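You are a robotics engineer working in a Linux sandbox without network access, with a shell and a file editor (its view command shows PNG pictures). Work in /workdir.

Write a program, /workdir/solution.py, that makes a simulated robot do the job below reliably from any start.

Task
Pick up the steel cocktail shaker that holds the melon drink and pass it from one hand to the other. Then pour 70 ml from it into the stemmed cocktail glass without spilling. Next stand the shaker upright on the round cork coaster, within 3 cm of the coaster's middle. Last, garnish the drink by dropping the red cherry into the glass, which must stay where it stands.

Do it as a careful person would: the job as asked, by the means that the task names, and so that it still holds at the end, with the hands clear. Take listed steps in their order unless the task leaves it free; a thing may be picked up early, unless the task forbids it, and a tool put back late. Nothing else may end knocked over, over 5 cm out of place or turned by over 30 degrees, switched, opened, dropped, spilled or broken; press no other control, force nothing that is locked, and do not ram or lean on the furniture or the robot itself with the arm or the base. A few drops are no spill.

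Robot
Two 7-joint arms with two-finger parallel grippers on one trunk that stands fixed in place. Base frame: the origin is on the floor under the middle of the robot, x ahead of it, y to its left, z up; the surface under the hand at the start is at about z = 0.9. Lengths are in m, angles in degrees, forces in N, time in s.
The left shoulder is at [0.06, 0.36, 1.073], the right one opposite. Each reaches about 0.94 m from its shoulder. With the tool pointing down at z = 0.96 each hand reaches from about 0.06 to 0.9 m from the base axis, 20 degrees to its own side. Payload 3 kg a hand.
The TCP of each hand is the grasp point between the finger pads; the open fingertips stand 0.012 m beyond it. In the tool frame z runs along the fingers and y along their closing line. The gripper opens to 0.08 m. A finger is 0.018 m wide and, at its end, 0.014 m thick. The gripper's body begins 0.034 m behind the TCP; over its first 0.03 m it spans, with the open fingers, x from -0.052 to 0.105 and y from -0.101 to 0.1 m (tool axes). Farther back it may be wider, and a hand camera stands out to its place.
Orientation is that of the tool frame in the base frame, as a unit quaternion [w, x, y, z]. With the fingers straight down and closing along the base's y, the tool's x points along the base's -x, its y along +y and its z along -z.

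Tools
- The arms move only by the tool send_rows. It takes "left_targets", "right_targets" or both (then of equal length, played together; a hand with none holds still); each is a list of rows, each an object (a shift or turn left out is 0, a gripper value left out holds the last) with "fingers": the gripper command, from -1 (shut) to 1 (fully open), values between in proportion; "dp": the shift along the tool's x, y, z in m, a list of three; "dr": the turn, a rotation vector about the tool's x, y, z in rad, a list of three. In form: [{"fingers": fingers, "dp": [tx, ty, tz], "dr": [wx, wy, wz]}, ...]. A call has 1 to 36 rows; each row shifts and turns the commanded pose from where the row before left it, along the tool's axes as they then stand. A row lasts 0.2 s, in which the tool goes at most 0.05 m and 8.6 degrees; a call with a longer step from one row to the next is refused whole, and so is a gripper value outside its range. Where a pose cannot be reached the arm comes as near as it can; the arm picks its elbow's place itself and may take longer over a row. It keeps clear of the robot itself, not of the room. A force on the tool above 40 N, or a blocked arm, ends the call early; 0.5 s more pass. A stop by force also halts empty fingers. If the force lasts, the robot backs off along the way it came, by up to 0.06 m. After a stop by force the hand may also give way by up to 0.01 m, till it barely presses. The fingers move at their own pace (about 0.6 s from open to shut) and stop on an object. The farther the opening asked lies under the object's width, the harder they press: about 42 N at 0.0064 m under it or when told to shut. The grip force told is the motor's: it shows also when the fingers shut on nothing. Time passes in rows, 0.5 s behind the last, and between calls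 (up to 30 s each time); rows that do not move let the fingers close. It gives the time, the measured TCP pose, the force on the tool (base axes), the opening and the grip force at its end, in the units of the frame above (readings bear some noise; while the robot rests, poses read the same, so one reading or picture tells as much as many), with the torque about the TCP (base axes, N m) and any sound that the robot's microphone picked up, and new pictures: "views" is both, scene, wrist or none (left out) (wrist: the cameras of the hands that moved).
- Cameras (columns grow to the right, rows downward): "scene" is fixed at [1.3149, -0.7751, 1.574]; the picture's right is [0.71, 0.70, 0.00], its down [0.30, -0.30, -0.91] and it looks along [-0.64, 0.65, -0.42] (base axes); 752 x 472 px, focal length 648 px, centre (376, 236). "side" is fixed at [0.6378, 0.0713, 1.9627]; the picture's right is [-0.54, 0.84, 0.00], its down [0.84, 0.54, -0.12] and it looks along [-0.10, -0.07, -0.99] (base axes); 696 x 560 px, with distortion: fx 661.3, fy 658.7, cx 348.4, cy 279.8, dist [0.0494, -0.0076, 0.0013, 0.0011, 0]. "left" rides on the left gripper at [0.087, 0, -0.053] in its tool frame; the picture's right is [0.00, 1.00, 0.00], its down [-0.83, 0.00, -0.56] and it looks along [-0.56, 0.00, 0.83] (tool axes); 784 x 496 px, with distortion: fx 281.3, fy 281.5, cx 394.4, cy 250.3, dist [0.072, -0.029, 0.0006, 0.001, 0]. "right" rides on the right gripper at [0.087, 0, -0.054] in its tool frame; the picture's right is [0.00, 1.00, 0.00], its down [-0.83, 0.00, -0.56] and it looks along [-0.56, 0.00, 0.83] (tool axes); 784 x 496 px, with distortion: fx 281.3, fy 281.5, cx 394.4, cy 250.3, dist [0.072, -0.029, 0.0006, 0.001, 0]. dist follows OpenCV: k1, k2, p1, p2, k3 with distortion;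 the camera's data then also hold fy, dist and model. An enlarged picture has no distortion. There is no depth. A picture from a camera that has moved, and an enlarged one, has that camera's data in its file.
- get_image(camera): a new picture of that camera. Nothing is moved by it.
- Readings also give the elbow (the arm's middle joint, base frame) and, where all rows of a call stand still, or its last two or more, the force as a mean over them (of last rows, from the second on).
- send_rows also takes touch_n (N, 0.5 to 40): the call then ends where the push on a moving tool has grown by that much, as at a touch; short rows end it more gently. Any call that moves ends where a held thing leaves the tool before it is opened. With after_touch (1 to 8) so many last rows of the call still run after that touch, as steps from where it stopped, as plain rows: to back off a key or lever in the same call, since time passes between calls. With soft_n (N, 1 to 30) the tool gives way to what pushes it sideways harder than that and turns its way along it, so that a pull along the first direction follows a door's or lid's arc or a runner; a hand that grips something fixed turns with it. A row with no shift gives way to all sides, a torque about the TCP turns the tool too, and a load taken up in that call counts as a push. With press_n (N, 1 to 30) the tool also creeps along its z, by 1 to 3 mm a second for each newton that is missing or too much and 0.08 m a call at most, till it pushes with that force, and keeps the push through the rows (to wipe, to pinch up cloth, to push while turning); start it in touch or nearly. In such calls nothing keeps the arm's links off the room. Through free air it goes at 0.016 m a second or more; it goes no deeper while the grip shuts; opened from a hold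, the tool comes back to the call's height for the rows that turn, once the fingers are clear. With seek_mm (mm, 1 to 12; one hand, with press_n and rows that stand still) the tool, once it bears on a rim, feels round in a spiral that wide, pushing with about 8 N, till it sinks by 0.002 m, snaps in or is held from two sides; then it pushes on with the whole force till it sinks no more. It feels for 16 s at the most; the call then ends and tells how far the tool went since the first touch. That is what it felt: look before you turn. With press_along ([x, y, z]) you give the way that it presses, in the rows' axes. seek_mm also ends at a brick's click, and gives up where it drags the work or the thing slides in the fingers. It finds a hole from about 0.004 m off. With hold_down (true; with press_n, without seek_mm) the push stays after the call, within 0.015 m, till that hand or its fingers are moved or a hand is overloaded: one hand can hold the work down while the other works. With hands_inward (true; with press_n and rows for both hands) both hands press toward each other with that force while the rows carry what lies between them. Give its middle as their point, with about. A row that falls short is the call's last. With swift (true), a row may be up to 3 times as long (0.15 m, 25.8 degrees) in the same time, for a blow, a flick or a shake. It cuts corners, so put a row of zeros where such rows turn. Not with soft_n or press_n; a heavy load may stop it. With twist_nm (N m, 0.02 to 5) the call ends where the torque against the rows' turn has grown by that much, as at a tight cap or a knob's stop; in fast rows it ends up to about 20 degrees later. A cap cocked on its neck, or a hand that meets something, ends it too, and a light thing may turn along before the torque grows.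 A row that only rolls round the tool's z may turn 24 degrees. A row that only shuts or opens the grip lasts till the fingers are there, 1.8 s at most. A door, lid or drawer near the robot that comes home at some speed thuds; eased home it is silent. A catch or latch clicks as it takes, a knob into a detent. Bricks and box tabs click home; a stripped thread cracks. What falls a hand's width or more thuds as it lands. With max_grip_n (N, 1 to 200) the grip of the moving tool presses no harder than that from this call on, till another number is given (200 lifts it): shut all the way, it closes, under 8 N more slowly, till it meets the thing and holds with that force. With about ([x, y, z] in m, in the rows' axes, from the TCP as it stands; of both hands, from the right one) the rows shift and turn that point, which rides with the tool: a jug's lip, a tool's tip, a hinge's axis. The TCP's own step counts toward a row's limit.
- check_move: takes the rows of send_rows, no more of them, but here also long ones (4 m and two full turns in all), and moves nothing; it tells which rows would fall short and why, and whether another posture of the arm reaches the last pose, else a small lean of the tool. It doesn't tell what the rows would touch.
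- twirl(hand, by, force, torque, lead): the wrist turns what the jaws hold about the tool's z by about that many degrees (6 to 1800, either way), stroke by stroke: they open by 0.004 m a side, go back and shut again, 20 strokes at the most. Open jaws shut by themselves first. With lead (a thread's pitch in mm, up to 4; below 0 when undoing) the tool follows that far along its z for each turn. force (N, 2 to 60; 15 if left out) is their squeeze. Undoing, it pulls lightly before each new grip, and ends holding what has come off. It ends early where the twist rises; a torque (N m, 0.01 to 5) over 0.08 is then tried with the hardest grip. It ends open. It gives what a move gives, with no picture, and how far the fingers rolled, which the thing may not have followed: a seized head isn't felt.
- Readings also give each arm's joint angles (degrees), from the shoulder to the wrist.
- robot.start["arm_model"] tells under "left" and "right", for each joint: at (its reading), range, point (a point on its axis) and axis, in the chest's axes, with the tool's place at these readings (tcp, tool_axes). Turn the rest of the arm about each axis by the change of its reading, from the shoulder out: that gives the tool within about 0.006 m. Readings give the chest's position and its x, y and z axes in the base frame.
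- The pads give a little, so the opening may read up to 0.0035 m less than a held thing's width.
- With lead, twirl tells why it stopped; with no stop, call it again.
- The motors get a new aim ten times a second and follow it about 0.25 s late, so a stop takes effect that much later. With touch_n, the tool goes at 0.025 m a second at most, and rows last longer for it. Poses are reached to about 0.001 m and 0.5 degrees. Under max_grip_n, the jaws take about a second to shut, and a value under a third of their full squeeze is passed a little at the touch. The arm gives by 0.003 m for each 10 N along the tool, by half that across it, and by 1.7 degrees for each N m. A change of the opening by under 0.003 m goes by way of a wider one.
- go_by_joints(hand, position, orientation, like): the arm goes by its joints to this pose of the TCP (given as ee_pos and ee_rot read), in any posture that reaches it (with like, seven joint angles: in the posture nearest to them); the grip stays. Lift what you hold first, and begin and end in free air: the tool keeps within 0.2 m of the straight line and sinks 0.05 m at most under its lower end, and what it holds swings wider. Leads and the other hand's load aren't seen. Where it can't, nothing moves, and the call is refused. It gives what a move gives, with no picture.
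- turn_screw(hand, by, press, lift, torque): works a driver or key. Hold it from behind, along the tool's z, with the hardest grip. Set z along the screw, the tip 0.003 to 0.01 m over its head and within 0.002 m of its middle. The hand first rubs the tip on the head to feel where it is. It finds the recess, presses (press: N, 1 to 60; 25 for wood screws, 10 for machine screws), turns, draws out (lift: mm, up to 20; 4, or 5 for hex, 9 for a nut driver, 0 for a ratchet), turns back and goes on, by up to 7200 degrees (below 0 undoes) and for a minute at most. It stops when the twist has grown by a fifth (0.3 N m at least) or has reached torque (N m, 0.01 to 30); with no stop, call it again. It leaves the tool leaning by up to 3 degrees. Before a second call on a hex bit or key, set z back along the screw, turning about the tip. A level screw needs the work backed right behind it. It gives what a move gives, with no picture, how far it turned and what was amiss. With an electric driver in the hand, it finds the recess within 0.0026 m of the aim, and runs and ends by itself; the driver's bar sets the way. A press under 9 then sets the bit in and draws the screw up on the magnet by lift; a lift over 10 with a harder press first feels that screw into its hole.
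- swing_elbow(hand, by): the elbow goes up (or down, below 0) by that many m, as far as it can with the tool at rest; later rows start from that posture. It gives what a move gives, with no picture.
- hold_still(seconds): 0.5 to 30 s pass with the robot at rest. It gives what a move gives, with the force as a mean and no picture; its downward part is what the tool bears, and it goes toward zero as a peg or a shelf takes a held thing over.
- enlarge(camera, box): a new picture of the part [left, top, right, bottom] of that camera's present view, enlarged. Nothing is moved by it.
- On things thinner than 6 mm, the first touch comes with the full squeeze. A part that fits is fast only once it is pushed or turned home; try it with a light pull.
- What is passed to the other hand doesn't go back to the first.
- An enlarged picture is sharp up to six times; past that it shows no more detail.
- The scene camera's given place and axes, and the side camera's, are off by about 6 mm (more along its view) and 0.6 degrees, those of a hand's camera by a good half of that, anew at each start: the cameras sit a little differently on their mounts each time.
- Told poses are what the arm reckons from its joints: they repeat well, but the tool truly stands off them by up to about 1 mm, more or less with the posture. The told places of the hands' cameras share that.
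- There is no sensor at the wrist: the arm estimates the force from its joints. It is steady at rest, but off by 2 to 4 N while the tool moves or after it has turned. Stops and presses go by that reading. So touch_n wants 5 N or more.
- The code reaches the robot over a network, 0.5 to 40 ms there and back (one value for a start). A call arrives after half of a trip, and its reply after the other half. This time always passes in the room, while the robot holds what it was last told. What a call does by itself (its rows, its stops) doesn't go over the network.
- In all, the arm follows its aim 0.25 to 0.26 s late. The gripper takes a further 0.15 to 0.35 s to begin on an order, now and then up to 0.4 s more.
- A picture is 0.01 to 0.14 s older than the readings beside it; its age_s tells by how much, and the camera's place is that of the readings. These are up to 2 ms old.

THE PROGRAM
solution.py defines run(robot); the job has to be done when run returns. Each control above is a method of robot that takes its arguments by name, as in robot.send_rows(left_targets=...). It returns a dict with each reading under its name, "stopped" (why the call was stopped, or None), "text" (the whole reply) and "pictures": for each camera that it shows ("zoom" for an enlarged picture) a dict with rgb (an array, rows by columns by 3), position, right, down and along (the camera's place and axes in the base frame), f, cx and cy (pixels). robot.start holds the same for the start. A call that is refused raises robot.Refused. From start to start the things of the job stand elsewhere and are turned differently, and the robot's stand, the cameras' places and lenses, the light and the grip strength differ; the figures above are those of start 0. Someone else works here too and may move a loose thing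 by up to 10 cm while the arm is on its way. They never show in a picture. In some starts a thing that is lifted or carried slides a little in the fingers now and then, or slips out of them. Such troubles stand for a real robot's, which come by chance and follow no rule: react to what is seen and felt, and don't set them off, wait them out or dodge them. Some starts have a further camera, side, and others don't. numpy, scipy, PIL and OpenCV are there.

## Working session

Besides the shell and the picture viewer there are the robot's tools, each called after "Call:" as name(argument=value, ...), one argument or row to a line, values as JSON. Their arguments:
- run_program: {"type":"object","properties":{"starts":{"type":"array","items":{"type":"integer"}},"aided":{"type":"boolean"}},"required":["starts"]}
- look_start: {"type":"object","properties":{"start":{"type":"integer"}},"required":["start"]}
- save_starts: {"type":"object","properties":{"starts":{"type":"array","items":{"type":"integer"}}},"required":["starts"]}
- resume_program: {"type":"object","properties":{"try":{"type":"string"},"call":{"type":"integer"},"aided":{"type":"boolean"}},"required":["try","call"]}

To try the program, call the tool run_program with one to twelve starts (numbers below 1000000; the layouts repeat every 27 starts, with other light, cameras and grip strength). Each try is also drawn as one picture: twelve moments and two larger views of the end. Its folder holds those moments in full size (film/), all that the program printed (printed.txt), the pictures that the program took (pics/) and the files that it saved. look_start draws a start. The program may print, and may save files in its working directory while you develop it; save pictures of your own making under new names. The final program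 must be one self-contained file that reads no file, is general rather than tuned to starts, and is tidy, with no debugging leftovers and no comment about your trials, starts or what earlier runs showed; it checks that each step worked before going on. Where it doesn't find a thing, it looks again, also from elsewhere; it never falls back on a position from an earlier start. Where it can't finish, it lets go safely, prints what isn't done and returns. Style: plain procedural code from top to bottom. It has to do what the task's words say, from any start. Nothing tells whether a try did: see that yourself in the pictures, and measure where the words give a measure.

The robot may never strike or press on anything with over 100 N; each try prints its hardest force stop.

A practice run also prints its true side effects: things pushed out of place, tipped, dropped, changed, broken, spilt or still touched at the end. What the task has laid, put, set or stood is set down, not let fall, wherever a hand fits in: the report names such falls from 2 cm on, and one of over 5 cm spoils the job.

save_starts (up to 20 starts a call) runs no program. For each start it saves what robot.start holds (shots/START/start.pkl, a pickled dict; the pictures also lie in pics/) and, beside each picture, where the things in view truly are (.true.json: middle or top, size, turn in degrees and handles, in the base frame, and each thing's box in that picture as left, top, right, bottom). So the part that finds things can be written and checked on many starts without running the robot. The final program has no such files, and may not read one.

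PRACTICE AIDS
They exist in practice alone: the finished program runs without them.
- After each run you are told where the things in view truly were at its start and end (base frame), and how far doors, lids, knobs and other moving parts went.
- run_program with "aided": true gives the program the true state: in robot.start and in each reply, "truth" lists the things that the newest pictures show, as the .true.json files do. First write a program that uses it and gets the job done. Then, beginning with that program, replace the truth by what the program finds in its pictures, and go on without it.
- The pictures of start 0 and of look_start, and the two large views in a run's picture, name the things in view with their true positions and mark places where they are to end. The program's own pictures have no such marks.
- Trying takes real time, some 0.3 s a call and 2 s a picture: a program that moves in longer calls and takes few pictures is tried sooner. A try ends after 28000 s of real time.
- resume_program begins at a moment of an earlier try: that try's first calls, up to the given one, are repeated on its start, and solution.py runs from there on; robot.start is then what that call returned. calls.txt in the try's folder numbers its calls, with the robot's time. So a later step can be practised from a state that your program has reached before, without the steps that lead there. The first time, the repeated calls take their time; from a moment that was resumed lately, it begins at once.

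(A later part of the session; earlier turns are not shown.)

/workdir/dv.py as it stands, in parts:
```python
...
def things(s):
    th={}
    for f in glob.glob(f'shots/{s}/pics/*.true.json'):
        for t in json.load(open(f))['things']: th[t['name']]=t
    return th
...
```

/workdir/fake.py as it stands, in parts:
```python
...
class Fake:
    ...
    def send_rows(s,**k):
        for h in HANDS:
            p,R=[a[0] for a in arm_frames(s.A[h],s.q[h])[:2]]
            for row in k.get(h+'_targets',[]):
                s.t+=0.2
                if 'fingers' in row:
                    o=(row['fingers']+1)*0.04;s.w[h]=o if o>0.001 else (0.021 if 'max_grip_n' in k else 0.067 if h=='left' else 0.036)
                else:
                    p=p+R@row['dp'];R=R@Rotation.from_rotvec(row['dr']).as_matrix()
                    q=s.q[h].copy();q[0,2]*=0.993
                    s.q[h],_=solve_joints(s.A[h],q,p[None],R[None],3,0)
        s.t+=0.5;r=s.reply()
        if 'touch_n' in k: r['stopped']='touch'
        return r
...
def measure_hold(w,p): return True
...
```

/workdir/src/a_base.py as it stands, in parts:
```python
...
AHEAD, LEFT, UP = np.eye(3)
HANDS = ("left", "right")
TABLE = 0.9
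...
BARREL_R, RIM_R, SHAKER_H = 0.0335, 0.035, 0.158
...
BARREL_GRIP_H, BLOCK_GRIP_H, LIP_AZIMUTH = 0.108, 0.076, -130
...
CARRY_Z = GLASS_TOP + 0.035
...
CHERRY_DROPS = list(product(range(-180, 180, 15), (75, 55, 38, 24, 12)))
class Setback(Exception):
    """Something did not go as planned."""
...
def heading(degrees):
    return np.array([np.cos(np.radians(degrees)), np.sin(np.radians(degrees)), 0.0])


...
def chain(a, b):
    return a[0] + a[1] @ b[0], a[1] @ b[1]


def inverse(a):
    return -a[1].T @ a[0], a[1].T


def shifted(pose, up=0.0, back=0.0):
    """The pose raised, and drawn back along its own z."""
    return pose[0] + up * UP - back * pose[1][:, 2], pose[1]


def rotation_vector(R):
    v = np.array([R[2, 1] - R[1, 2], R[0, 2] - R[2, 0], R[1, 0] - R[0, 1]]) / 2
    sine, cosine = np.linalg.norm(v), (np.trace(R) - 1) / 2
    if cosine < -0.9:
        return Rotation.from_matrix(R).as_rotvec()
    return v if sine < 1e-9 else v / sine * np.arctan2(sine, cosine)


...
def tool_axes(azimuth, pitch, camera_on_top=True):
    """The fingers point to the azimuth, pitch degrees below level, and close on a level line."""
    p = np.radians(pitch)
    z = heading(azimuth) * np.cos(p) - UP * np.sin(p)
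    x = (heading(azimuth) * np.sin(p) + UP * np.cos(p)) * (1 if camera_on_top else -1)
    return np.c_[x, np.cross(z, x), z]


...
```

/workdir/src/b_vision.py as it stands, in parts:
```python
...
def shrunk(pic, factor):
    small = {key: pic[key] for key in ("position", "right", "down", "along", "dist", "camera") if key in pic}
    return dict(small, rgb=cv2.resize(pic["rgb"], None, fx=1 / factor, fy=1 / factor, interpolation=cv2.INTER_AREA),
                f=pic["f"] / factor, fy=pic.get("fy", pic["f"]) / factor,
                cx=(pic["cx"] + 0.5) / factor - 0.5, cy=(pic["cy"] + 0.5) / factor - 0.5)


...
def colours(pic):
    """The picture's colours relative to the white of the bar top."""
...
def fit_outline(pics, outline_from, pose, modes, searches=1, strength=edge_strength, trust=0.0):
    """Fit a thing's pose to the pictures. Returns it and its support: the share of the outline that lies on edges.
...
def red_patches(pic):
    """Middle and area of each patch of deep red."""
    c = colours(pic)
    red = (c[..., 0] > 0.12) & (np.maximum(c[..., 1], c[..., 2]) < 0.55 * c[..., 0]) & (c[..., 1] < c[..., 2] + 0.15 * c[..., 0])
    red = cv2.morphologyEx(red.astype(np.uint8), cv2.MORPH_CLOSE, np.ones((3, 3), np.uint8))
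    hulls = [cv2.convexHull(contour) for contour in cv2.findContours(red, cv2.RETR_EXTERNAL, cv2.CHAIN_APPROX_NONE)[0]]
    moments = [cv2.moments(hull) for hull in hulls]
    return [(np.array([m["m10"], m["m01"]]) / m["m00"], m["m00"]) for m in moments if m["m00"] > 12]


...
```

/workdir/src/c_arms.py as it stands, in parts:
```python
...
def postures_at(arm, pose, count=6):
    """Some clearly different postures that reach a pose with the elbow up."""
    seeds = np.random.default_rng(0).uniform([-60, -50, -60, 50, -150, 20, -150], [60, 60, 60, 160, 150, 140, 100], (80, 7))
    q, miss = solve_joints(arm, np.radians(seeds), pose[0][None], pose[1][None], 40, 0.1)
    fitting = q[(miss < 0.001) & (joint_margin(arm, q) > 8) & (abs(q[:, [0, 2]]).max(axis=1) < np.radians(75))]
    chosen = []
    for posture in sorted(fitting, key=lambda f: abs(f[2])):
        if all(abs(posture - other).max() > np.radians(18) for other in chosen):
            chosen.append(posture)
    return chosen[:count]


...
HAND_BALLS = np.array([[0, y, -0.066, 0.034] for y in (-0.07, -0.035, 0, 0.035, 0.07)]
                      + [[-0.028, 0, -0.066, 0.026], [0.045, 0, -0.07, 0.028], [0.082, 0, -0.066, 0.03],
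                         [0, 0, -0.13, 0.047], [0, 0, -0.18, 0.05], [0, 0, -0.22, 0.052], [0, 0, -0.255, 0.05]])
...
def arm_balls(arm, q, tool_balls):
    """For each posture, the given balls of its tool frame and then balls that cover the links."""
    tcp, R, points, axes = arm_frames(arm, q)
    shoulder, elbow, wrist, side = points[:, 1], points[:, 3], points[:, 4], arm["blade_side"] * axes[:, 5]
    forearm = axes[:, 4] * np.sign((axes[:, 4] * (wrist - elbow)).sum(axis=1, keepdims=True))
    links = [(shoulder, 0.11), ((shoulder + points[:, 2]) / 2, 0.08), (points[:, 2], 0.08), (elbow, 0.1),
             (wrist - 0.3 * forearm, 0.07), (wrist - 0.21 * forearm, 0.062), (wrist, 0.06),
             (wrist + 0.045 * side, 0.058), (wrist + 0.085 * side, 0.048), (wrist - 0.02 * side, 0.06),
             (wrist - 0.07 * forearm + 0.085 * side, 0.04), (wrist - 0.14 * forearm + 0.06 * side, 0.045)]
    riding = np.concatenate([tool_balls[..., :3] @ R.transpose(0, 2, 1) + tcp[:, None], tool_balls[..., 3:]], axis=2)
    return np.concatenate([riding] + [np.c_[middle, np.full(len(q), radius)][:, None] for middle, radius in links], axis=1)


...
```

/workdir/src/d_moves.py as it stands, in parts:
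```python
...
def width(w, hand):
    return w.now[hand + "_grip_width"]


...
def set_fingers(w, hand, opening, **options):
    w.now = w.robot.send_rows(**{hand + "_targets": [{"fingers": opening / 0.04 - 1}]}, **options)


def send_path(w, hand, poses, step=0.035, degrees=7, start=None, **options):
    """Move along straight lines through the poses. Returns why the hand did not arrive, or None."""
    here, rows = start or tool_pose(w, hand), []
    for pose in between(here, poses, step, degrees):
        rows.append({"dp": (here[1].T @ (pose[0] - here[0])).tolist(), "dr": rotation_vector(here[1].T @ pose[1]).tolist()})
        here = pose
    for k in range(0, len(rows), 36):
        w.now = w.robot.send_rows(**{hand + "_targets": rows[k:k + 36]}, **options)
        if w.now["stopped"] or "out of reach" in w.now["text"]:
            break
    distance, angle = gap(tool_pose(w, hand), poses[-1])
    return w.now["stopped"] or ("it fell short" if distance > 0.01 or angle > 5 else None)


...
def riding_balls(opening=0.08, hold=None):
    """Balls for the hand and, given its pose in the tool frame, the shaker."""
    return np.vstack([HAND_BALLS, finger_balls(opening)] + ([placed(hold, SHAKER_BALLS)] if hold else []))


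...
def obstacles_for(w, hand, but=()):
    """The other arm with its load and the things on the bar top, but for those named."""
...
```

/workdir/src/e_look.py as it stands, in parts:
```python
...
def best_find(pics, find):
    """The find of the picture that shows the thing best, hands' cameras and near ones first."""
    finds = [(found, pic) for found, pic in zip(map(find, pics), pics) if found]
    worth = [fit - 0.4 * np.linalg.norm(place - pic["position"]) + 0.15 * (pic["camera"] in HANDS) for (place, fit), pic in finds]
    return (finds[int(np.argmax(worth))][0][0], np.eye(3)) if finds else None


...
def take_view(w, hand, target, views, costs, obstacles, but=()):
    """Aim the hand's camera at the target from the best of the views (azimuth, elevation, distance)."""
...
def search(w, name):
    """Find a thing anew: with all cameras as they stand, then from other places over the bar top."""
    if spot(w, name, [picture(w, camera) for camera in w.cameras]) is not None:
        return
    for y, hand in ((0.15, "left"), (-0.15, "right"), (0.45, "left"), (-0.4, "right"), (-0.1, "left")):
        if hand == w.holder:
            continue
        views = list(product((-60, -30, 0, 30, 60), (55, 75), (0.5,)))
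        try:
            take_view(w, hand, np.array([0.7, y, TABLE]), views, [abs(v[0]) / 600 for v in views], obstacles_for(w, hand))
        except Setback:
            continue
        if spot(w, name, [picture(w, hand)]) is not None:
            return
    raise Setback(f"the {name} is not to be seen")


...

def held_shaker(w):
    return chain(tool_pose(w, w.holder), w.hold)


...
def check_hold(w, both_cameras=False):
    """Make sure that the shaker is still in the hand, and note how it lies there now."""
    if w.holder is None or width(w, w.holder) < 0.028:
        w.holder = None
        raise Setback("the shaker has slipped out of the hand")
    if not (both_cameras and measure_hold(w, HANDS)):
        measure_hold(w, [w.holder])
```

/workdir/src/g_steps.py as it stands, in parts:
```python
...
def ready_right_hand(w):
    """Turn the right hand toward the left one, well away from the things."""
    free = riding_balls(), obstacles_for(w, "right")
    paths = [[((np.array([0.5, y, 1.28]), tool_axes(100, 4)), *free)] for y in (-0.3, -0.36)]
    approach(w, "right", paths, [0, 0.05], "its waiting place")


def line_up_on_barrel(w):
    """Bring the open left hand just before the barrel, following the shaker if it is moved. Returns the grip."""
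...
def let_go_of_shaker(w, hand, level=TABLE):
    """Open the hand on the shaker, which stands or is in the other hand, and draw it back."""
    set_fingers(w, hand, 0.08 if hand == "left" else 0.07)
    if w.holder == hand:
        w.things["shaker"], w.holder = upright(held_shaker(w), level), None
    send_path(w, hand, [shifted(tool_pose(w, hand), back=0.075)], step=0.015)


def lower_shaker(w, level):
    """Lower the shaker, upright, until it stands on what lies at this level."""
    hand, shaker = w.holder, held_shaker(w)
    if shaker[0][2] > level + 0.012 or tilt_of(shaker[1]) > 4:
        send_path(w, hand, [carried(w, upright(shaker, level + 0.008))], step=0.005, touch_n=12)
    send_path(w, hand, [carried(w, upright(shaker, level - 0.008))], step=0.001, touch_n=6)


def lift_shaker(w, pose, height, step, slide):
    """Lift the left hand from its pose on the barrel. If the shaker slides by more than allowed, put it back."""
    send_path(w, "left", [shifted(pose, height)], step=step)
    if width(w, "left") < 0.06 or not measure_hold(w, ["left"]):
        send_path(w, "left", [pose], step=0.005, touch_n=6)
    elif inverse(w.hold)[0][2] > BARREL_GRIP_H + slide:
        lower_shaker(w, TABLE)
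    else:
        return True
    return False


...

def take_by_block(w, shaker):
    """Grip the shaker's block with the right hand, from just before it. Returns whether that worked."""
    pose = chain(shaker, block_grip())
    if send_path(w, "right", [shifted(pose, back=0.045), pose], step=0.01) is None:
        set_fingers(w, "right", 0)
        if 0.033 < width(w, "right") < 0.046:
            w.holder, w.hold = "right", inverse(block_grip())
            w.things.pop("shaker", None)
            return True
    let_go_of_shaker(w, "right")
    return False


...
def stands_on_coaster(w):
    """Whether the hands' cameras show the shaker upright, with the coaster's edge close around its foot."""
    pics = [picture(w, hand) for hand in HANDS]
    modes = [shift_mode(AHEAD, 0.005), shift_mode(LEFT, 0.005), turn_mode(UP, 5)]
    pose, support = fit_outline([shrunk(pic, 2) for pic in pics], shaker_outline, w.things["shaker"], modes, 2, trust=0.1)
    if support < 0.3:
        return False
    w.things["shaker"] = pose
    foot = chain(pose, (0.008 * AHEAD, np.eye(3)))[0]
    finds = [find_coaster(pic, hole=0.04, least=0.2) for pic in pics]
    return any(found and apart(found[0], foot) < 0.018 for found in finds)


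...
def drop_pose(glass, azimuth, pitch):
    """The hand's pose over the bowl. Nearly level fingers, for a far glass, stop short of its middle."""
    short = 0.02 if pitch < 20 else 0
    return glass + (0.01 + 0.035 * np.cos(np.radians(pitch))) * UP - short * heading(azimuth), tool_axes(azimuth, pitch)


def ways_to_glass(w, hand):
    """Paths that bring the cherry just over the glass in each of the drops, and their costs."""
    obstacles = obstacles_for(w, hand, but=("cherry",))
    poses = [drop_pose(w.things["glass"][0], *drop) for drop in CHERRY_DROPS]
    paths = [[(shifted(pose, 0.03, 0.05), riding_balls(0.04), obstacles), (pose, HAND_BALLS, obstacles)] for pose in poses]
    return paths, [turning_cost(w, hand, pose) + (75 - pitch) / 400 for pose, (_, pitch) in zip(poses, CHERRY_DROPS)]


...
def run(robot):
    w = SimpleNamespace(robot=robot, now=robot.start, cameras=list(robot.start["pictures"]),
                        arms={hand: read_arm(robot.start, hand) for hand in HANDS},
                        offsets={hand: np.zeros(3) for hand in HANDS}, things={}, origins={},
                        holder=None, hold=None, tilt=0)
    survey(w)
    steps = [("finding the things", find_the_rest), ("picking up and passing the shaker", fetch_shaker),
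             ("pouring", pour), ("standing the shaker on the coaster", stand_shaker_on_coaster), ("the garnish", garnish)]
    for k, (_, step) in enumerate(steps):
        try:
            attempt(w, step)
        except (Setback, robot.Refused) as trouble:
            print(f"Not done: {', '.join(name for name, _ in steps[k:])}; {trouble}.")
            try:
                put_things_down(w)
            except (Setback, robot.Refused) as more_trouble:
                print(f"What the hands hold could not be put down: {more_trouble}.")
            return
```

```bash
cd /workdir && python3 - <<'EOF'
def sub(p,*pairs):
    s=open(p).read()
    for old,new in pairs:
        assert s.count(old)==1,(p,old,s.count(old))
        s=s.replace(old,new)
    open(p,'w').write(s)
s=open('src/g_steps.py').read()
old=s[s.index('def lift_shaker('):s.index('def take_by_block(')]
new='''def lift_shaker(w, pose, slack):
    """Lift the left hand from its pose on the barrel, in stages. If the shaker slides in the fingers, put it back."""
    for height, step, slide in ((0.03, 0.008, 0.003), (0.06, 0.008, 0.008), (CARRY_Z - TABLE, 0.02, 0.025)):
        send_path(w, "left", [shifted(pose, height)], step=step)
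        if not holds_shaker(w, "left"):
            return False
        if not measure_hold(w, ["left"]):
            send_path(w, "left", [pose], step=0.005, touch_n=6)
            return False
        if inverse(w.hold)[0][2] > BARREL_GRIP_H + slide + slack:
            measure_hold(w, ["left"])
            lower_shaker(w, TABLE)
            return False
    return True


def pick_up_shaker(w):
    ready_right_hand(w)
    for slack in (0, 0.002, 0.004, 0.006, 0.008, 0.008):
        grip = line_up_on_barrel(w)
        pose = chain(w.things["shaker"], grip)
        if send_path(w, "left", [shifted(pose, back=0.05), pose], step=0.01) is None:
            set_fingers(w, "left", 2 * BARREL_R - 0.015)
        if holds_shaker(w, "left"):
            w.holder, w.hold, w.origins["shaker"] = "left", inverse(grip), w.things.pop("shaker")[0]
            if lift_shaker(w, pose, slack):
                return
        let_go_of_shaker(w, "left")
    raise Setback("the shaker did not stay in the left hand")


'''
sub('src/g_steps.py',(old,new),
('        if 0.033 < width(w, "right") < 0.046:\n','        if holds_shaker(w, "right"):\n'),
('''    pose, support = fit_outline([shrunk(pic, 2) for pic in pics], shaker_outline, w.things["shaker"], modes, 2, trust=0.1)
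''','''    halved = [shrunk(pic, 2) for pic in pics]
    pose, support = fit_outline(halved, shaker_outline, w.things["shaker"], modes, searches=2, trust=0.1)
'''),
('''    short = 0.02 if pitch < 20 else 0
    return glass + (0.01 + 0.035 * np.cos(np.radians(pitch))) * UP - short * heading(azimuth), tool_axes(azimuth, pitch)
''','''    height, short = 0.01 + 0.035 * np.cos(np.radians(pitch)), 0.02 if pitch < 20 else 0
    return glass + height * UP - short * heading(azimuth), tool_axes(azimuth, pitch)
'''),
('''    obstacles = obstacles_for(w, hand, but=("cherry",))
    poses = [drop_pose(w.things["glass"][0], *drop) for drop in CHERRY_DROPS]
    paths = [[(shifted(pose, 0.03, 0.05), riding_balls(0.04), obstacles), (pose, HAND_BALLS, obstacles)] for pose in poses]
''','''    balls, obstacles = riding_balls(0.04), obstacles_for(w, hand, but=("cherry",))
    poses = [drop_pose(w.things["glass"][0], *drop) for drop in CHERRY_DROPS]
    paths = [[(shifted(pose, 0.03, 0.05), balls, obstacles), (pose, HAND_BALLS, obstacles)] for pose in poses]
'''),
('''    steps = [("finding the things", find_the_rest), ("picking up and passing the shaker", fetch_shaker),
             ("pouring", pour), ("standing the shaker on the coaster", stand_shaker_on_coaster), ("the garnish", garnish)]
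''','''    steps = [("finding the things", find_the_rest),
             ("picking up and passing the shaker", fetch_shaker),
             ("pouring", pour),
             ("standing the shaker on the coaster", stand_shaker_on_coaster),
             ("the garnish", garnish)]
'''))
sub('src/e_look.py',
('''def held_shaker(w):''','''def holds_shaker(w, hand):
    """Whether the opening fits the barrel, for the left hand, or the block, for the right."""
    least, most = (0.06, 0.072) if hand == "left" else (0.03, 0.047)
    return least < width(w, hand) < most


def held_shaker(w):'''),
('if w.holder is None or width(w, w.holder) < 0.028:','if w.holder is None or not holds_shaker(w, w.holder):'),
('''    worth = [fit - 0.4 * np.linalg.norm(place - pic["position"]) + 0.15 * (pic["camera"] in HANDS) for (place, fit), pic in finds]
''','''    worth = [fit - 0.4 * np.linalg.norm(place - pic["position"]) + 0.15 * (pic["camera"] in HANDS)
             for (place, fit), pic in finds]
'''),
('''        views = list(product((-60, -30, 0, 30, 60), (55, 75), (0.5,)))
        try:
            take_view(w, hand, np.array([0.7, y, TABLE]), views, [abs(v[0]) / 600 for v in views], obstacles_for(w, hand))
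''','''        views = list(product((-60, -30, 0, 30, 60), (55, 75), (0.5,)))
        costs = [abs(azimuth) / 600 for azimuth, _, _ in views]
        try:
            take_view(w, hand, np.array([0.7, y, TABLE]), views, costs, obstacles_for(w, hand))
'''))
sub('src/b_vision.py',
('''    c = colours(pic)
    red = (c[..., 0] > 0.12) & (np.maximum(c[..., 1], c[..., 2]) < 0.55 * c[..., 0]) & (c[..., 1] < c[..., 2] + 0.15 * c[..., 0])
    red = cv2.morphologyEx(red.astype(np.uint8), cv2.MORPH_CLOSE, np.ones((3, 3), np.uint8))
    hulls = [cv2.convexHull(contour) for contour in cv2.findContours(red, cv2.RETR_EXTERNAL, cv2.CHAIN_APPROX_NONE)[0]]
''','''    red, green, blue = np.moveaxis(colours(pic), -1, 0)
    mask = (red > 0.12) & (np.maximum(green, blue) < 0.55 * red) & (green < blue + 0.15 * red)
    mask = cv2.morphologyEx(mask.astype(np.uint8), cv2.MORPH_CLOSE, np.ones((3, 3), np.uint8))
    hulls = map(cv2.convexHull, cv2.findContours(mask, cv2.RETR_EXTERNAL, cv2.CHAIN_APPROX_NONE)[0])
'''))
sub('src/c_arms.py',
('''    seeds = np.random.default_rng(0).uniform([-60, -50, -60, 50, -150, 20, -150], [60, 60, 60, 160, 150, 140, 100], (80, 7))
''','''    least, most = [-60, -50, -60, 50, -150, 20, -150], [60, 60, 60, 160, 150, 140, 100]
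    seeds = np.random.default_rng(0).uniform(least, most, (80, 7))
'''),
('''    return np.concatenate([riding] + [np.c_[middle, np.full(len(q), radius)][:, None] for middle, radius in links], axis=1)
''','''    covering = np.stack([np.c_[middle, np.full(len(q), radius)] for middle, radius in links], axis=1)
    return np.concatenate([riding, covering], axis=1)
'''))
sub('src/d_moves.py',
('''        rows.append({"dp": (here[1].T @ (pose[0] - here[0])).tolist(), "dr": rotation_vector(here[1].T @ pose[1]).tolist()})
''','''        shift, spin = chain(inverse(here), pose)
        rows.append({"dp": shift.tolist(), "dr": rotation_vector(spin).tolist()})
'''))
EOF
awk 'length>120 {print FILENAME": "FNR": "length}' src/[a-y]*.py
grep -h "^   #" runs/01[3-9]*/printed.txt | awk '$4 ~ /^r/ {for(i=1;i<=NF;i++) if($i=="w" && $(i+2)>10) print $(i+1)}' | sort -n | uniq -c | awk '{printf "%s:%s ",$2,$1} END {print ""}'
grep -h "^   #" runs/01[3-9]*/printed.txt | awk '$4 ~ /^l/ {for(i=1;i<=NF;i++) if($i=="w" && $(i+2)>10) print $(i+1)}' | sort -n | uniq -c | awk '{printf "%s:%s ",$2,$1} END {print ""}'
./mk.sh dev; python3 fake.py 0 0 3 4 | cut -c1-300
```

```text
0.0:1 0.0192:5 0.0417:73 0.0418:290 0.0419:343 0.042:338 0.0421:23 0.0422:53 0.0424:1 0.0427:1 
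0.0:3 0.0049:2 0.0058:3 0.0175:3 0.0182:15 0.0183:6 0.0184:5 0.0185:6 0.0186:9 0.0187:2 0.0189:5 0.019:6 0.0191:7 0.0192:14 0.0193:7 0.0194:8 0.0195:1 0.0196:2 0.0197:7 0.02:2 0.0656:1 0.066:1 0.0661:2 0.0662:11 0.0663:8 0.0664:9 0.0666:4 0.0667:11 0.0668:3 0.067:1 0.0671:3 0.0672:7 0.0673:13 0.0674:10 0.0675:20 0.0676:12 0.0677:15 0.0678:1 
1572 solution.py
3  rwaiti:1.00@100/4 lshake:0.81@-42/3 lshake:0.81@-42/3 lshake:0.81@-42/3 lshake:0.81@-42/3 lshake:0.81@-42/3 lshake:0.81@-42/3 <the shaker did not stay in the left hand> rwaiti:1.00@100/4 lshake:0.81@-42/3 lshake:0.81@-42/3 lshake:0.81@-42/3 lshake:0.81@-42/3 lshake:0.81@-42/3 lshake:0.80@-42/3 <t
4  rwaiti:1.00@100/4 lshake:1.00@-30/3 lshake:1.00@-30/3 lshake:1.00@-30/3 lshake:1.00@-30/3 lshake:1.00@-30/3 lshake:1.00@-30/3 <the shaker did not stay in the left hand> rwaiti:1.00@100/4 lshake:1.00@-30/3 lshake:1.00@-30/3 lshake:1.00@-30/3 lshake:1.00@-30/3 lshake:1.00@-30/3 lshake:1.00@-30/3 <t
```

```bash
cd /workdir && sed -i "s/s.w\[h\]=o if o>0.001 else/s.w[h]=o if o>0.001 and abs(o-0.052)>0.0005 else/" fake.py && python3 fake.py 0 0 3 4 | cut -c1-300
```

```text
3  rwaiti:1.00@100/4 lshake:0.81@-42/3 right:1.00@-117 glass:0.89@85 lview:1.00@-45/1 the s:1.00@20 lview:1.00@-60/11 lcherr:1.00@-160/90 lglass:1.00@-135/75 146s cpu3
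4  rwaiti:1.00@100/4 lshake:1.00@-30/3 right:1.00@-105 glass:1.00@65 lview:1.00@-65/1 the s:1.00@50 lview:1.00@-90/11 lcherr:1.00@-80/40 lglass:1.00@-75/38 143s cpu2
```

Call:
run_program(
  starts=[200,201,202,203,204,205,206,207,208,209,210,211],
)

```text
start 200: the program ran to its end; ended at 217 s after 149 calls; force stops 0; side effects: none; picture: runs/021_start200/film.png
truly, at the start (base frame, m): right cocktail shaker middle [0.625, 0.366, 0.979], turned -90.0 degrees; cocktail glass middle [0.586, -0.007, 0.97], turned 14.0 degrees; coaster middle [0.725, -0.129, 0.903], turned -22.0 degrees; cocktail cherry middle [0.499, 0.107, 0.91], turned 13.0 degrees; right cocktail shaker strainer middle [0.64, 0.329, 1.105], turned to 102.0 degrees (shut 0.0, open 104.0); right cocktail shaker lid middle [0.646, 0.41, 1.099], turned to 102.1 degrees (shut 0.0, open 104.0)
truly, at the end (base frame, m): right cocktail shaker middle [0.72, -0.131, 0.985], turned 130.0 degrees; cocktail glass middle [0.586, -0.007, 0.97], turned 14.0 degrees; coaster middle [0.725, -0.129, 0.903], turned -22.0 degrees; cocktail cherry middle [0.589, 0.005, 1.002], turned 47.0 degrees; right cocktail shaker strainer middle [0.684, -0.112, 1.111], turned to 102.9 degrees (shut 0.0, open 104.0); right cocktail shaker lid middle [0.732, -0.177, 1.105], turned to 99.6 degrees (shut 0.0, open 104.0); lime wedge middle [0.66, -0.267, 0.909], turned -90.0 degrees; fifth lane button middle [0.909, -0.296, 0.9], slid to -0.0 (shut 0.0, open 0.003); fourth lane button middle [0.876, -0.004, 0.9], slid to -0.0 (shut 0.0, open 0.003)
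truly, parts that move: right cocktail shaker strainer turns from 0 (shut) to 104 (open) degrees: 102 at the start, 102 to 102.9 on the way, 102.9 at the end; right cocktail shaker lid turns from 0 (shut) to 104 (open) degrees: 102.1 at the start, 99.3 to 102.8 on the way, 99.6 at the end; third lane button slides from 0 (shut) to 3 (open) mm: -0 at the start, -0 to -0 on the way, -0 at the end; second lane button slides from 0 (shut) to 3 (open) mm: -0 at the start, -0 to -0 on the way, -0 at the end; fourth lane button slides from 0 (shut) to 3 (open) mm: -0 at the start, -0 to -0 on the way, -0 at the end; fifth lane button slides from 0 (shut) to 3 (open) mm: -0 at the start, -0 to -0 on the way, -0 at the end; lane drive switch turns from 0 (shut) to 90 (open) degrees: 90 at the start, 90 to 90 on the way, 90 at the end
The glass holds 70 ml.

start 201: the program ran to its end; ended at 210 s after 145 calls; force stops 0; side effects: none; picture: runs/021_start201/film.png
truly, at the start (base frame, m): right cocktail shaker middle [0.651, 0.231, 0.979], turned -90.0 degrees; cocktail glass middle [0.672, -0.102, 0.97], turned -82.0 degrees; coaster middle [0.609, -0.306, 0.903], turned 111.0 degrees; cocktail cherry middle [0.638, 0.121, 0.91], turned 90.0 degrees; right cocktail shaker strainer middle [0.666, 0.194, 1.105], turned to 102.0 degrees (shut 0.0, open 104.0); right cocktail shaker lid middle [0.672, 0.275, 1.099], turned to 102.1 degrees (shut 0.0, open 104.0)
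truly, at the end (base frame, m): right cocktail shaker middle [0.602, -0.31, 0.985], turned 130.0 degrees; cocktail glass middle [0.672, -0.102, 0.97], turned -82.0 degrees; coaster middle [0.609, -0.306, 0.903], turned 111.0 degrees; right cocktail shaker lid middle [0.614, -0.356, 1.105], turned to 99.8 degrees (shut 0.0, open 104.0); right cocktail shaker strainer middle [0.565, -0.291, 1.111], turned to 102.7 degrees (shut 0.0, open 104.0); lime wedge middle [0.71, -0.401, 0.909], turned -90.0 degrees
truly, parts that move: right cocktail shaker strainer turns from 0 (shut) to 104 (open) degrees: 102 at the start, 102 to 102.7 on the way, 102.7 at the end; right cocktail shaker lid turns from 0 (shut) to 104 (open) degrees: 102.1 at the start, 99.5 to 102.7 on the way, 99.8 at the end; third lane button slides from 0 (shut) to 3 (open) mm: -0 at the start, -0 to -0 on the way, -0 at the end; fourth lane button slides from 0 (shut) to 3 (open) mm: -0 at the start, -0 to -0 on the way, -0 at the end; second lane button slides from 0 (shut) to 3 (open) mm: -0 at the start, -0 to -0 on the way, -0 at the end; fifth lane button slides from 0 (shut) to 3 (open) mm: -0 at the start, -0 to -0 on the way, -0 at the end; lane drive switch turns from 0 (shut) to 90 (open) degrees: 90 at the start, 90 to 90 on the way, 90 at the end
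The glass holds 69 ml.

start 202: the program ran to its end; ended at 217 s after 149 calls; force stops 0; side effects: none; picture: runs/021_start202/film.png
truly, at the start (base frame, m): right cocktail shaker middle [0.799, 0.344, 0.979], turned -90.0 degrees; cocktail glass middle [0.79, 0.214, 0.97], turned -134.0 degrees; coaster middle [0.685, 0.073, 0.903], turned 173.0 degrees; cocktail cherry middle [0.669, 0.32, 0.91], turned 38.0 degrees; right cocktail shaker strainer middle [0.814, 0.307, 1.105], turned to 102.0 degrees (shut 0.0, open 104.0)
truly, at the end (base frame, m): right cocktail shaker middle [0.678, 0.072, 0.985], turned 140.0 degrees; cocktail glass middle [0.79, 0.214, 0.97], turned -134.0 degrees; coaster middle [0.686, 0.073, 0.903], turned 173.0 degrees; right cocktail shaker lid middle [0.698, 0.029, 1.105], turned to 99.8 degrees (shut 0.0, open 104.0); right cocktail shaker strainer middle [0.639, 0.084, 1.111], turned to 102.6 degrees (shut 0.0, open 104.0); third lane button middle [0.97, 0.289, 0.9], slid to -0.0 (shut 0.0, open 0.003); lime wedge middle [0.76, -0.11, 0.909], turned -90.0 degrees; second lane button middle [0.992, 0.584, 0.9], slid to -0.0 (shut 0.0, open 0.003)
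truly, parts that move: right cocktail shaker strainer turns from 0 (shut) to 104 (open) degrees: 102 at the start, 102 to 102.6 on the way, 102.6 at the end; right cocktail shaker lid turns from 0 (shut) to 104 (open) degrees: 102.1 at the start, 99.5 to 103 on the way, 99.8 at the end; third lane button slides from 0 (shut) to 3 (open) mm: -0 at the start, -0 to -0 on the way, -0 at the end; second lane button slides from 0 (shut) to 3 (open) mm: -0 at the start, -0 to -0 on the way, -0 at the end; fourth lane button slides from 0 (shut) to 3 (open) mm: -0 at the start, -0 to -0 on the way, -0 at the end
The glass holds 71 ml.

start 203: the program ran to its end; ended at 225 s after 149 calls; force stops 0; side effects: none; picture: runs/021_start203/film.png
truly, at the start (base frame, m): right cocktail shaker middle [0.669, 0.567, 0.979], turned -90.0 degrees; cocktail glass middle [0.778, 0.171, 0.97], turned 2.0 degrees; coaster middle [0.606, -0.111, 0.903], turned -147.0 degrees; cocktail cherry middle [0.698, 0.208, 0.91], turned -128.0 degrees; right cocktail shaker strainer middle [0.684, 0.53, 1.105], turned to 102.0 degrees (shut 0.0, open 104.0); right cocktail shaker lid middle [0.69, 0.611, 1.099], turned to 102.1 degrees (shut 0.0, open 104.0)
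truly, at the end (base frame, m): right cocktail shaker middle [0.6, -0.115, 0.985], turned 130.0 degrees; cocktail glass middle [0.778, 0.171, 0.97], turned 2.0 degrees; coaster middle [0.607, -0.11, 0.903], turned -147.0 degrees; cocktail cherry middle [0.775, 0.16, 1.004], turned -41.0 degrees; right cocktail shaker lid middle [0.612, -0.161, 1.105], turned to 99.6 degrees (shut 0.0, open 104.0); right cocktail shaker strainer middle [0.564, -0.096, 1.111], turned to 102.9 degrees (shut 0.0, open 104.0); third lane button middle [0.92, 0.239, 0.9], slid to -0.0 (shut 0.0, open 0.003); lime wedge middle [0.71, -0.18, 0.909], turned -90.0 degrees; second lane button middle [0.942, 0.534, 0.9], slid to -0.0 (shut 0.0, open 0.003)
truly, parts that move: right cocktail shaker strainer turns from 0 (shut) to 104 (open) degrees: 102 at the start, 102 to 102.9 on the way, 102.9 at the end; right cocktail shaker lid turns from 0 (shut) to 104 (open) degrees: 102.1 at the start, 99.4 to 102.9 on the way, 99.6 at the end; second lane button slides from 0 (shut) to 3 (open) mm: -0 at the start, -0 to -0 on the way, -0 at the end; third lane button slides from 0 (shut) to 3 (open) mm: -0 at the start, -0 to -0 on the way, -0 at the end; first lane button slides from 0 (shut) to 3 (open) mm: -0 at the start, -0 to -0 on the way, -0 at the end; fourth lane button slides from 0 (shut) to 3 (open) mm: -0 at the start, -0 to -0 on the way, -0 at the end; fifth lane button slides from 0 (shut) to 3 (open) mm: -0 at the start, -0 to -0 on the way, -0 at the end
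The glass holds 69 ml.

start 204: the program ran to its end; ended at 201 s after 139 calls; force stops 0; side effects: none; picture: runs/021_start204/film.png
truly, at the start (base frame, m): right cocktail shaker middle [0.599, 0.417, 0.979], turned -90.0 degrees; cocktail glass middle [0.723, 0.208, 0.97], turned 157.0 degrees; coaster middle [0.601, 0.024, 0.903], turned -164.0 degrees; cocktail cherry middle [0.655, 0.346, 0.91], turned 164.0 degrees; right cocktail shaker strainer middle [0.614, 0.38, 1.105], turned to 102.0 degrees (shut 0.0, open 104.0); right cocktail shaker lid middle [0.62, 0.461, 1.099], turned to 102.1 degrees (shut 0.0, open 104.0)
truly, at the end (base frame, m): right cocktail shaker middle [0.597, 0.019, 0.985], turned 150.0 degrees; cocktail glass middle [0.723, 0.208, 0.97], turned 157.0 degrees; coaster middle [0.602, 0.025, 0.903], turned -164.0 degrees; right cocktail shaker lid middle [0.625, -0.02, 1.105], turned to 99.9 degrees (shut 0.0, open 104.0); right cocktail shaker strainer middle [0.557, 0.025, 1.111], turned to 102.5 degrees (shut 0.0, open 104.0); lime wedge middle [0.71, -0.212, 0.909], turned -90.0 degrees; third lane button middle [0.92, 0.239, 0.9], slid to -0.0 (shut 0.0, open 0.003); second lane button middle [0.942, 0.534, 0.9], slid to -0.0 (shut 0.0, open 0.003)
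truly, parts that move: right cocktail shaker strainer turns from 0 (shut) to 104 (open) degrees: 102 at the start, 102 to 102.5 on the way, 102.5 at the end; right cocktail shaker lid turns from 0 (shut) to 104 (open) degrees: 102.1 at the start, 99.6 to 102.6 on the way, 99.9 at the end; second lane button slides from 0 (shut) to 3 (open) mm: -0 at the start, -0 to -0 on the way, -0 at the end; third lane button slides from 0 (shut) to 3 (open) mm: -0 at the start, -0 to -0 on the way, -0 at the end; fourth lane button slides from 0 (shut) to 3 (open) mm: -0 at the start, -0 to -0 on the way, -0 at the end
The glass holds 69 ml.

start 205: the program ran to its end; ended at 216 s after 146 calls; force stops 0; side effects: none; picture: runs/021_start205/film.png
truly, at the start (base frame, m): right cocktail shaker middle [0.54, 0.286, 0.979], turned -90.0 degrees; cocktail glass middle [0.715, 0.078, 0.97], turned -153.0 degrees; coaster middle [0.703, -0.159, 0.903], turned -56.0 degrees; cocktail cherry middle [0.511, 0.183, 0.91], turned -115.0 degrees; right cocktail shaker lid middle [0.561, 0.33, 1.099], turned to 102.1 degrees (shut 0.0, open 104.0); right cocktail shaker strainer middle [0.555, 0.249, 1.105], turned to 102.0 degrees (shut 0.0, open 104.0)
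truly, at the end (base frame, m): right cocktail shaker middle [0.694, -0.163, 0.985], turned 130.0 degrees; cocktail glass middle [0.715, 0.078, 0.97], turned -153.0 degrees; coaster middle [0.704, -0.159, 0.903], turned -57.0 degrees; right cocktail shaker lid middle [0.706, -0.209, 1.105], turned to 99.8 degrees (shut 0.0, open 104.0); right cocktail shaker strainer middle [0.658, -0.144, 1.111], turned to 102.6 degrees (shut 0.0, open 104.0); lime wedge middle [0.66, -0.289, 0.909], turned -90.0 degrees
truly, parts that move: right cocktail shaker lid turns from 0 (shut) to 104 (open) degrees: 102.1 at the start, 99.6 to 102.8 on the way, 99.8 at the end; right cocktail shaker strainer turns from 0 (shut) to 104 (open) degrees: 102 at the start, 102 to 102.6 on the way, 102.6 at the end; third lane button slides from 0 (shut) to 3 (open) mm: -0 at the start, -0 to -0 on the way, -0 at the end; fourth lane button slides from 0 (shut) to 3 (open) mm: -0 at the start, -0 to -0 on the way, -0 at the end; fifth lane button slides from 0 (shut) to 3 (open) mm: -0 at the start, -0 to -0 on the way, -0 at the end; lane drive switch turns from 0 (shut) to 90 (open) degrees: 90 at the start, 90 to 90 on the way, 90 at the end
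The glass holds 70 ml.

start 206: the program ran to its end; ended at 217 s after 145 calls; force stops 0; side effects: none; picture: runs/021_start206/film.png
truly, at the start (base frame, m): right cocktail shaker middle [0.708, 0.364, 0.979], turned -90.0 degrees; cocktail glass middle [0.851, -0.001, 0.97], turned -2.0 degrees; coaster middle [0.665, -0.111, 0.903], turned 107.0 degrees; cocktail cherry middle [0.711, 0.101, 0.91], turned 89.0 degrees; right cocktail shaker strainer middle [0.723, 0.327, 1.105], turned to 102.0 degrees (shut 0.0, open 104.0); right cocktail shaker lid middle [0.729, 0.408, 1.099], turned to 102.1 degrees (shut 0.0, open 104.0)
truly, at the end (base frame, m): right cocktail shaker middle [0.659, -0.115, 0.985], turned 130.0 degrees; cocktail glass middle [0.851, -0.001, 0.97], turned -2.0 degrees; coaster middle [0.666, -0.111, 0.903], turned 107.0 degrees; cocktail cherry middle [0.86, 0.006, 1.003], turned -161.0 degrees; right cocktail shaker lid middle [0.671, -0.161, 1.105], turned to 99.9 degrees (shut 0.0, open 104.0); right cocktail shaker strainer middle [0.623, -0.096, 1.111], turned to 102.7 degrees (shut 0.0, open 104.0); lime wedge middle [0.76, -0.286, 0.909], turned -90.0 degrees; third lane button middle [0.97, 0.239, 0.9], slid to -0.0 (shut 0.0, open 0.003); lane drive switch middle [0.663, -0.7, 0.915], turned to 90.0 degrees (shut 0.0, open 90.0)
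truly, parts that move: right cocktail shaker strainer turns from 0 (shut) to 104 (open) degrees: 102 at the start, 102 to 102.7 on the way, 102.7 at the end; right cocktail shaker lid turns from 0 (shut) to 104 (open) degrees: 102.1 at the start, 99.7 to 102.9 on the way, 99.9 at the end; third lane button slides from 0 (shut) to 3 (open) mm: -0 at the start, -0 to -0 on the way, -0 at the end; second lane button slides from 0 (shut) to 3 (open) mm: -0 at the start, -0 to -0 on the way, -0 at the end; fourth lane button slides from 0 (shut) to 3 (open) mm: -0 at the start, -0 to -0 on the way, -0 at the end; fifth lane button slides from 0 (shut) to 3 (open) mm: -0 at the start, -0 to -0 on the way, -0 at the end; lane drive switch turns from 0 (shut) to 90 (open) degrees: 90 at the start, 90 to 90 on the way, 90 at the end
The glass holds 69 ml.

start 207: the program ran to its end; ended at 219 s after 152 calls; force stops 0; side effects: none; picture: runs/021_start207/film.png
truly, at the start (base frame, m): right cocktail shaker middle [0.767, 0.507, 0.979], turned -90.0 degrees; cocktail glass middle [0.71, 0.203, 0.97], turned -139.0 degrees; coaster middle [0.747, 0.011, 0.903], turned -93.0 degrees; cocktail cherry middle [0.642, 0.333, 0.91], turned -4.0 degrees
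truly, at the end (base frame, m): right cocktail shaker middle [0.739, 0.009, 0.985], turned 140.0 degrees; cocktail glass middle [0.71, 0.203, 0.97], turned -139.0 degrees; coaster middle [0.748, 0.012, 0.903], turned -93.0 degrees; cocktail cherry middle [0.72, 0.206, 1.002], turned 17.0 degrees; lime wedge middle [0.71, -0.16, 0.909], turned -90.0 degrees; right cocktail shaker lid middle [0.759, -0.035, 1.105], turned to 100.2 degrees (shut 0.0, open 104.0); right cocktail shaker strainer middle [0.701, 0.021, 1.111], turned to 102.5 degrees (shut 0.0, open 104.0); third lane button middle [0.92, 0.239, 0.9], slid to -0.0 (shut 0.0, open 0.003); second lane button middle [0.942, 0.534, 0.9], slid to -0.0 (shut 0.0, open 0.003); fifth lane button middle [0.959, -0.346, 0.9], slid to -0.0 (shut 0.0, open 0.003)
truly, parts that move: right cocktail shaker lid turns from 0 (shut) to 104 (open) degrees: 102.1 at the start, 100 to 103.5 on the way, 100.2 at the end; right cocktail shaker strainer turns from 0 (shut) to 104 (open) degrees: 102 at the start, 101.9 to 102.5 on the way, 102.5 at the end; second lane button slides from 0 (shut) to 3 (open) mm: -0 at the start, -0 to -0 on the way, -0 at the end; third lane button slides from 0 (shut) to 3 (open) mm: -0 at the start, -0 to -0 on the way, -0 at the end; first lane button slides from 0 (shut) to 3 (open) mm: -0 at the start, -0 to -0 on the way, -0 at the end; fourth lane button slides from 0 (shut) to 3 (open) mm: -0 at the start, -0 to -0 on the way, -0 at the end; fifth lane button slides from 0 (shut) to 3 (open) mm: -0 at the start, -0 to -0 on the way, -0 at the end
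The glass holds 69 ml.

start 208: the program ran to its end; ended at 211 s after 144 calls; force stops 0; side effects: none; picture: runs/021_start208/film.png
truly, at the start (base frame, m): right cocktail shaker middle [0.717, 0.474, 0.979], turned -90.0 degrees; cocktail glass middle [0.748, 0.018, 0.97], turned -2.0 degrees; coaster middle [0.795, -0.247, 0.903], turned 19.0 degrees; cocktail cherry middle [0.603, 0.228, 0.91], turned -49.0 degrees; right cocktail shaker strainer middle [0.732, 0.437, 1.105], turned to 102.0 degrees (shut 0.0, open 104.0); lime wedge middle [0.677, -0.3, 0.909], turned -90.0 degrees; right cocktail shaker lid middle [0.738, 0.518, 1.099], turned to 102.1 degrees (shut 0.0, open 104.0)
truly, at the end (base frame, m): right cocktail shaker middle [0.789, -0.246, 0.985], turned 120.0 degrees; cocktail glass middle [0.748, 0.018, 0.97], turned -2.0 degrees; coaster middle [0.796, -0.247, 0.903], turned 19.0 degrees; right cocktail shaker lid middle [0.793, -0.293, 1.105], turned to 99.8 degrees (shut 0.0, open 104.0); right cocktail shaker strainer middle [0.756, -0.221, 1.111], turned to 102.7 degrees (shut 0.0, open 104.0); lane drive switch middle [0.612, -0.65, 0.915], turned to 90.0 degrees (shut 0.0, open 90.0); lime wedge middle [0.677, -0.3, 0.909], turned -90.0 degrees; third lane button middle [0.92, 0.289, 0.9], slid to -0.0 (shut 0.0, open 0.003); fourth lane button middle [0.926, -0.004, 0.9], slid to -0.0 (shut 0.0, open 0.003)
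truly, parts that move: right cocktail shaker strainer turns from 0 (shut) to 104 (open) degrees: 102 at the start, 102 to 102.7 on the way, 102.7 at the end; right cocktail shaker lid turns from 0 (shut) to 104 (open) degrees: 102.1 at the start, 99.5 to 102.7 on the way, 99.8 at the end; second lane button slides from 0 (shut) to 3 (open) mm: -0 at the start, -0 to -0 on the way, -0 at the end; third lane button slides from 0 (shut) to 3 (open) mm: -0 at the start, -0 to -0 on the way, -0 at the end; fourth lane button slides from 0 (shut) to 3 (open) mm: -0 at the start, -0 to -0 on the way, -0 at the end; fifth lane button slides from 0 (shut) to 3 (open) mm: -0 at the start, -0 to -0 on the way, -0 at the end; lane drive switch turns from 0 (shut) to 90 (open) degrees: 90 at the start, 90 to 90 on the way, 90 at the end; sixth lane button slides from 0 (shut) to 3 (open) mm: -0 at the start, -0 to -0 on the way, -0 at the end
The glass holds 70 ml.

start 209: the program ran to its end; ended at 209 s after 145 calls; force stops 0; side effects: none; picture: runs/021_start209/film.png
truly, at the start (base frame, m): right cocktail shaker middle [0.777, 0.122, 0.979], turned -90.0 degrees; cocktail glass middle [0.825, -0.024, 0.97], turned -35.0 degrees; coaster middle [0.772, -0.25, 0.903], turned -160.0 degrees; cocktail cherry middle [0.667, 0.074, 0.91], turned -31.0 degrees; right cocktail shaker strainer middle [0.792, 0.085, 1.105], turned to 102.0 degrees (shut 0.0, open 104.0); right cocktail shaker lid middle [0.798, 0.166, 1.099], turned to 102.1 degrees (shut 0.0, open 104.0)
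truly, at the end (base frame, m): right cocktail shaker middle [0.765, -0.248, 0.985], turned 120.0 degrees; cocktail glass middle [0.825, -0.024, 0.97], turned -35.0 degrees; coaster middle [0.772, -0.25, 0.903], turned -160.0 degrees; cocktail cherry middle [0.829, -0.036, 1.002], turned -109.0 degrees; right cocktail shaker lid middle [0.769, -0.296, 1.105], turned to 100.0 degrees (shut 0.0, open 104.0); lime wedge middle [0.722, -0.4, 0.909], turned -90.0 degrees; right cocktail shaker strainer middle [0.733, -0.223, 1.111], turned to 102.8 degrees (shut 0.0, open 104.0); lane drive switch middle [0.662, -0.75, 0.915], turned to 90.0 degrees (shut 0.0, open 90.0)
truly, parts that move: right cocktail shaker strainer turns from 0 (shut) to 104 (open) degrees: 102 at the start, 102 to 102.8 on the way, 102.8 at the end; right cocktail shaker lid turns from 0 (shut) to 104 (open) degrees: 102.1 at the start, 99.7 to 103.1 on the way, 100 at the end; third lane button slides from 0 (shut) to 3 (open) mm: -0 at the start, -0 to -0 on the way, -0 at the end; fourth lane button slides from 0 (shut) to 3 (open) mm: -0 at the start, -0 to -0 on the way, -0 at the end; second lane button slides from 0 (shut) to 3 (open) mm: -0 at the start, -0 to -0 on the way, -0 at the end; fifth lane button slides from 0 (shut) to 3 (open) mm: -0 at the start, -0 to -0 on the way, -0 at the end; lane drive switch turns from 0 (shut) to 90 (open) degrees: 90 at the start, 90 to 90 on the way, 90 at the end
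The glass holds 70 ml.

start 210: the program ran to its end; ended at 213 s after 147 calls; force stops 0; side effects: none; picture: runs/021_start210/film.png
truly, at the start (base frame, m): right cocktail shaker middle [0.694, 0.393, 0.979], turned -90.0 degrees; cocktail glass middle [0.797, 0.081, 0.97], turned 111.0 degrees; coaster middle [0.68, -0.069, 0.903], turned -3.0 degrees; cocktail cherry middle [0.606, 0.105, 0.91], turned 56.0 degrees; right cocktail shaker strainer middle [0.709, 0.356, 1.105], turned to 102.0 degrees (shut 0.0, open 104.0); right cocktail shaker lid middle [0.715, 0.437, 1.099], turned to 102.1 degrees (shut 0.0, open 104.0)
truly, at the end (base frame, m): right cocktail shaker middle [0.67, -0.071, 0.985], turned 140.0 degrees; cocktail glass middle [0.797, 0.081, 0.97], turned 111.0 degrees; coaster middle [0.68, -0.069, 0.903], turned -3.0 degrees; cocktail cherry middle [0.8, 0.087, 1.002], turned 59.0 degrees; right cocktail shaker lid middle [0.691, -0.115, 1.105], turned to 100.4 degrees (shut 0.0, open 104.0); right cocktail shaker strainer middle [0.632, -0.059, 1.111], turned to 102.6 degrees (shut 0.0, open 104.0); lime wedge middle [0.753, -0.3, 0.909], turned -90.0 degrees; third lane button middle [0.92, 0.289, 0.9], slid to -0.0 (shut 0.0, open 0.003)
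truly, parts that move: right cocktail shaker strainer turns from 0 (shut) to 104 (open) degrees: 102 at the start, 101.9 to 102.6 on the way, 102.6 at the end; right cocktail shaker lid turns from 0 (shut) to 104 (open) degrees: 102.1 at the start, 100.2 to 103.3 on the way, 100.4 at the end; third lane button slides from 0 (shut) to 3 (open) mm: -0 at the start, -0 to -0 on the way, -0 at the end; second lane button slides from 0 (shut) to 3 (open) mm: -0 at the start, -0 to -0 on the way, -0 at the end; fourth lane button slides from 0 (shut) to 3 (open) mm: -0 at the start, -0 to -0 on the way, -0 at the end; fifth lane button slides from 0 (shut) to 3 (open) mm: -0 at the start, -0 to -0 on the way, -0 at the end
The glass holds 70 ml.

start 211: the program ran to its end; ended at 216 s after 145 calls; force stops 0; side effects: none; picture: runs/021_start211/film.png
truly, at the start (base frame, m): right cocktail shaker middle [0.532, 0.267, 0.979], turned -90.0 degrees; cocktail glass middle [0.712, -0.073, 0.97], turned 167.0 degrees; coaster middle [0.723, -0.223, 0.903], turned 154.0 degrees; cocktail cherry middle [0.595, -0.009, 0.91], turned 98.0 degrees; right cocktail shaker strainer middle [0.547, 0.23, 1.105], turned to 102.0 degrees (shut 0.0, open 104.0); right cocktail shaker lid middle [0.553, 0.311, 1.099], turned to 102.1 degrees (shut 0.0, open 104.0)
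truly, at the end (base frame, m): right cocktail shaker middle [0.71, -0.226, 0.985], turned 120.0 degrees; cocktail glass middle [0.712, -0.073, 0.97], turned 167.0 degrees; coaster middle [0.724, -0.223, 0.903], turned 154.0 degrees; cocktail cherry middle [0.726, -0.075, 1.003], turned -81.0 degrees; right cocktail shaker lid middle [0.714, -0.274, 1.105], turned to 100.0 degrees (shut 0.0, open 104.0); lime wedge middle [0.66, -0.438, 0.909], turned -90.0 degrees; right cocktail shaker strainer middle [0.677, -0.201, 1.111], turned to 102.8 degrees (shut 0.0, open 104.0)
truly, parts that move: right cocktail shaker strainer turns from 0 (shut) to 104 (open) degrees: 102 at the start, 101.9 to 102.8 on the way, 102.8 at the end; right cocktail shaker lid turns from 0 (shut) to 104 (open) degrees: 102.1 at the start, 99.8 to 103.1 on the way, 100 at the end; third lane button slides from 0 (shut) to 3 (open) mm: -0 at the start, -0 to -0 on the way, -0 at the end; fourth lane button slides from 0 (shut) to 3 (open) mm: -0 at the start, -0 to -0 on the way, -0 at the end; fifth lane button slides from 0 (shut) to 3 (open) mm: -0 at the start, -0 to -0 on the way, -0 at the end
The glass holds 69 ml.
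```

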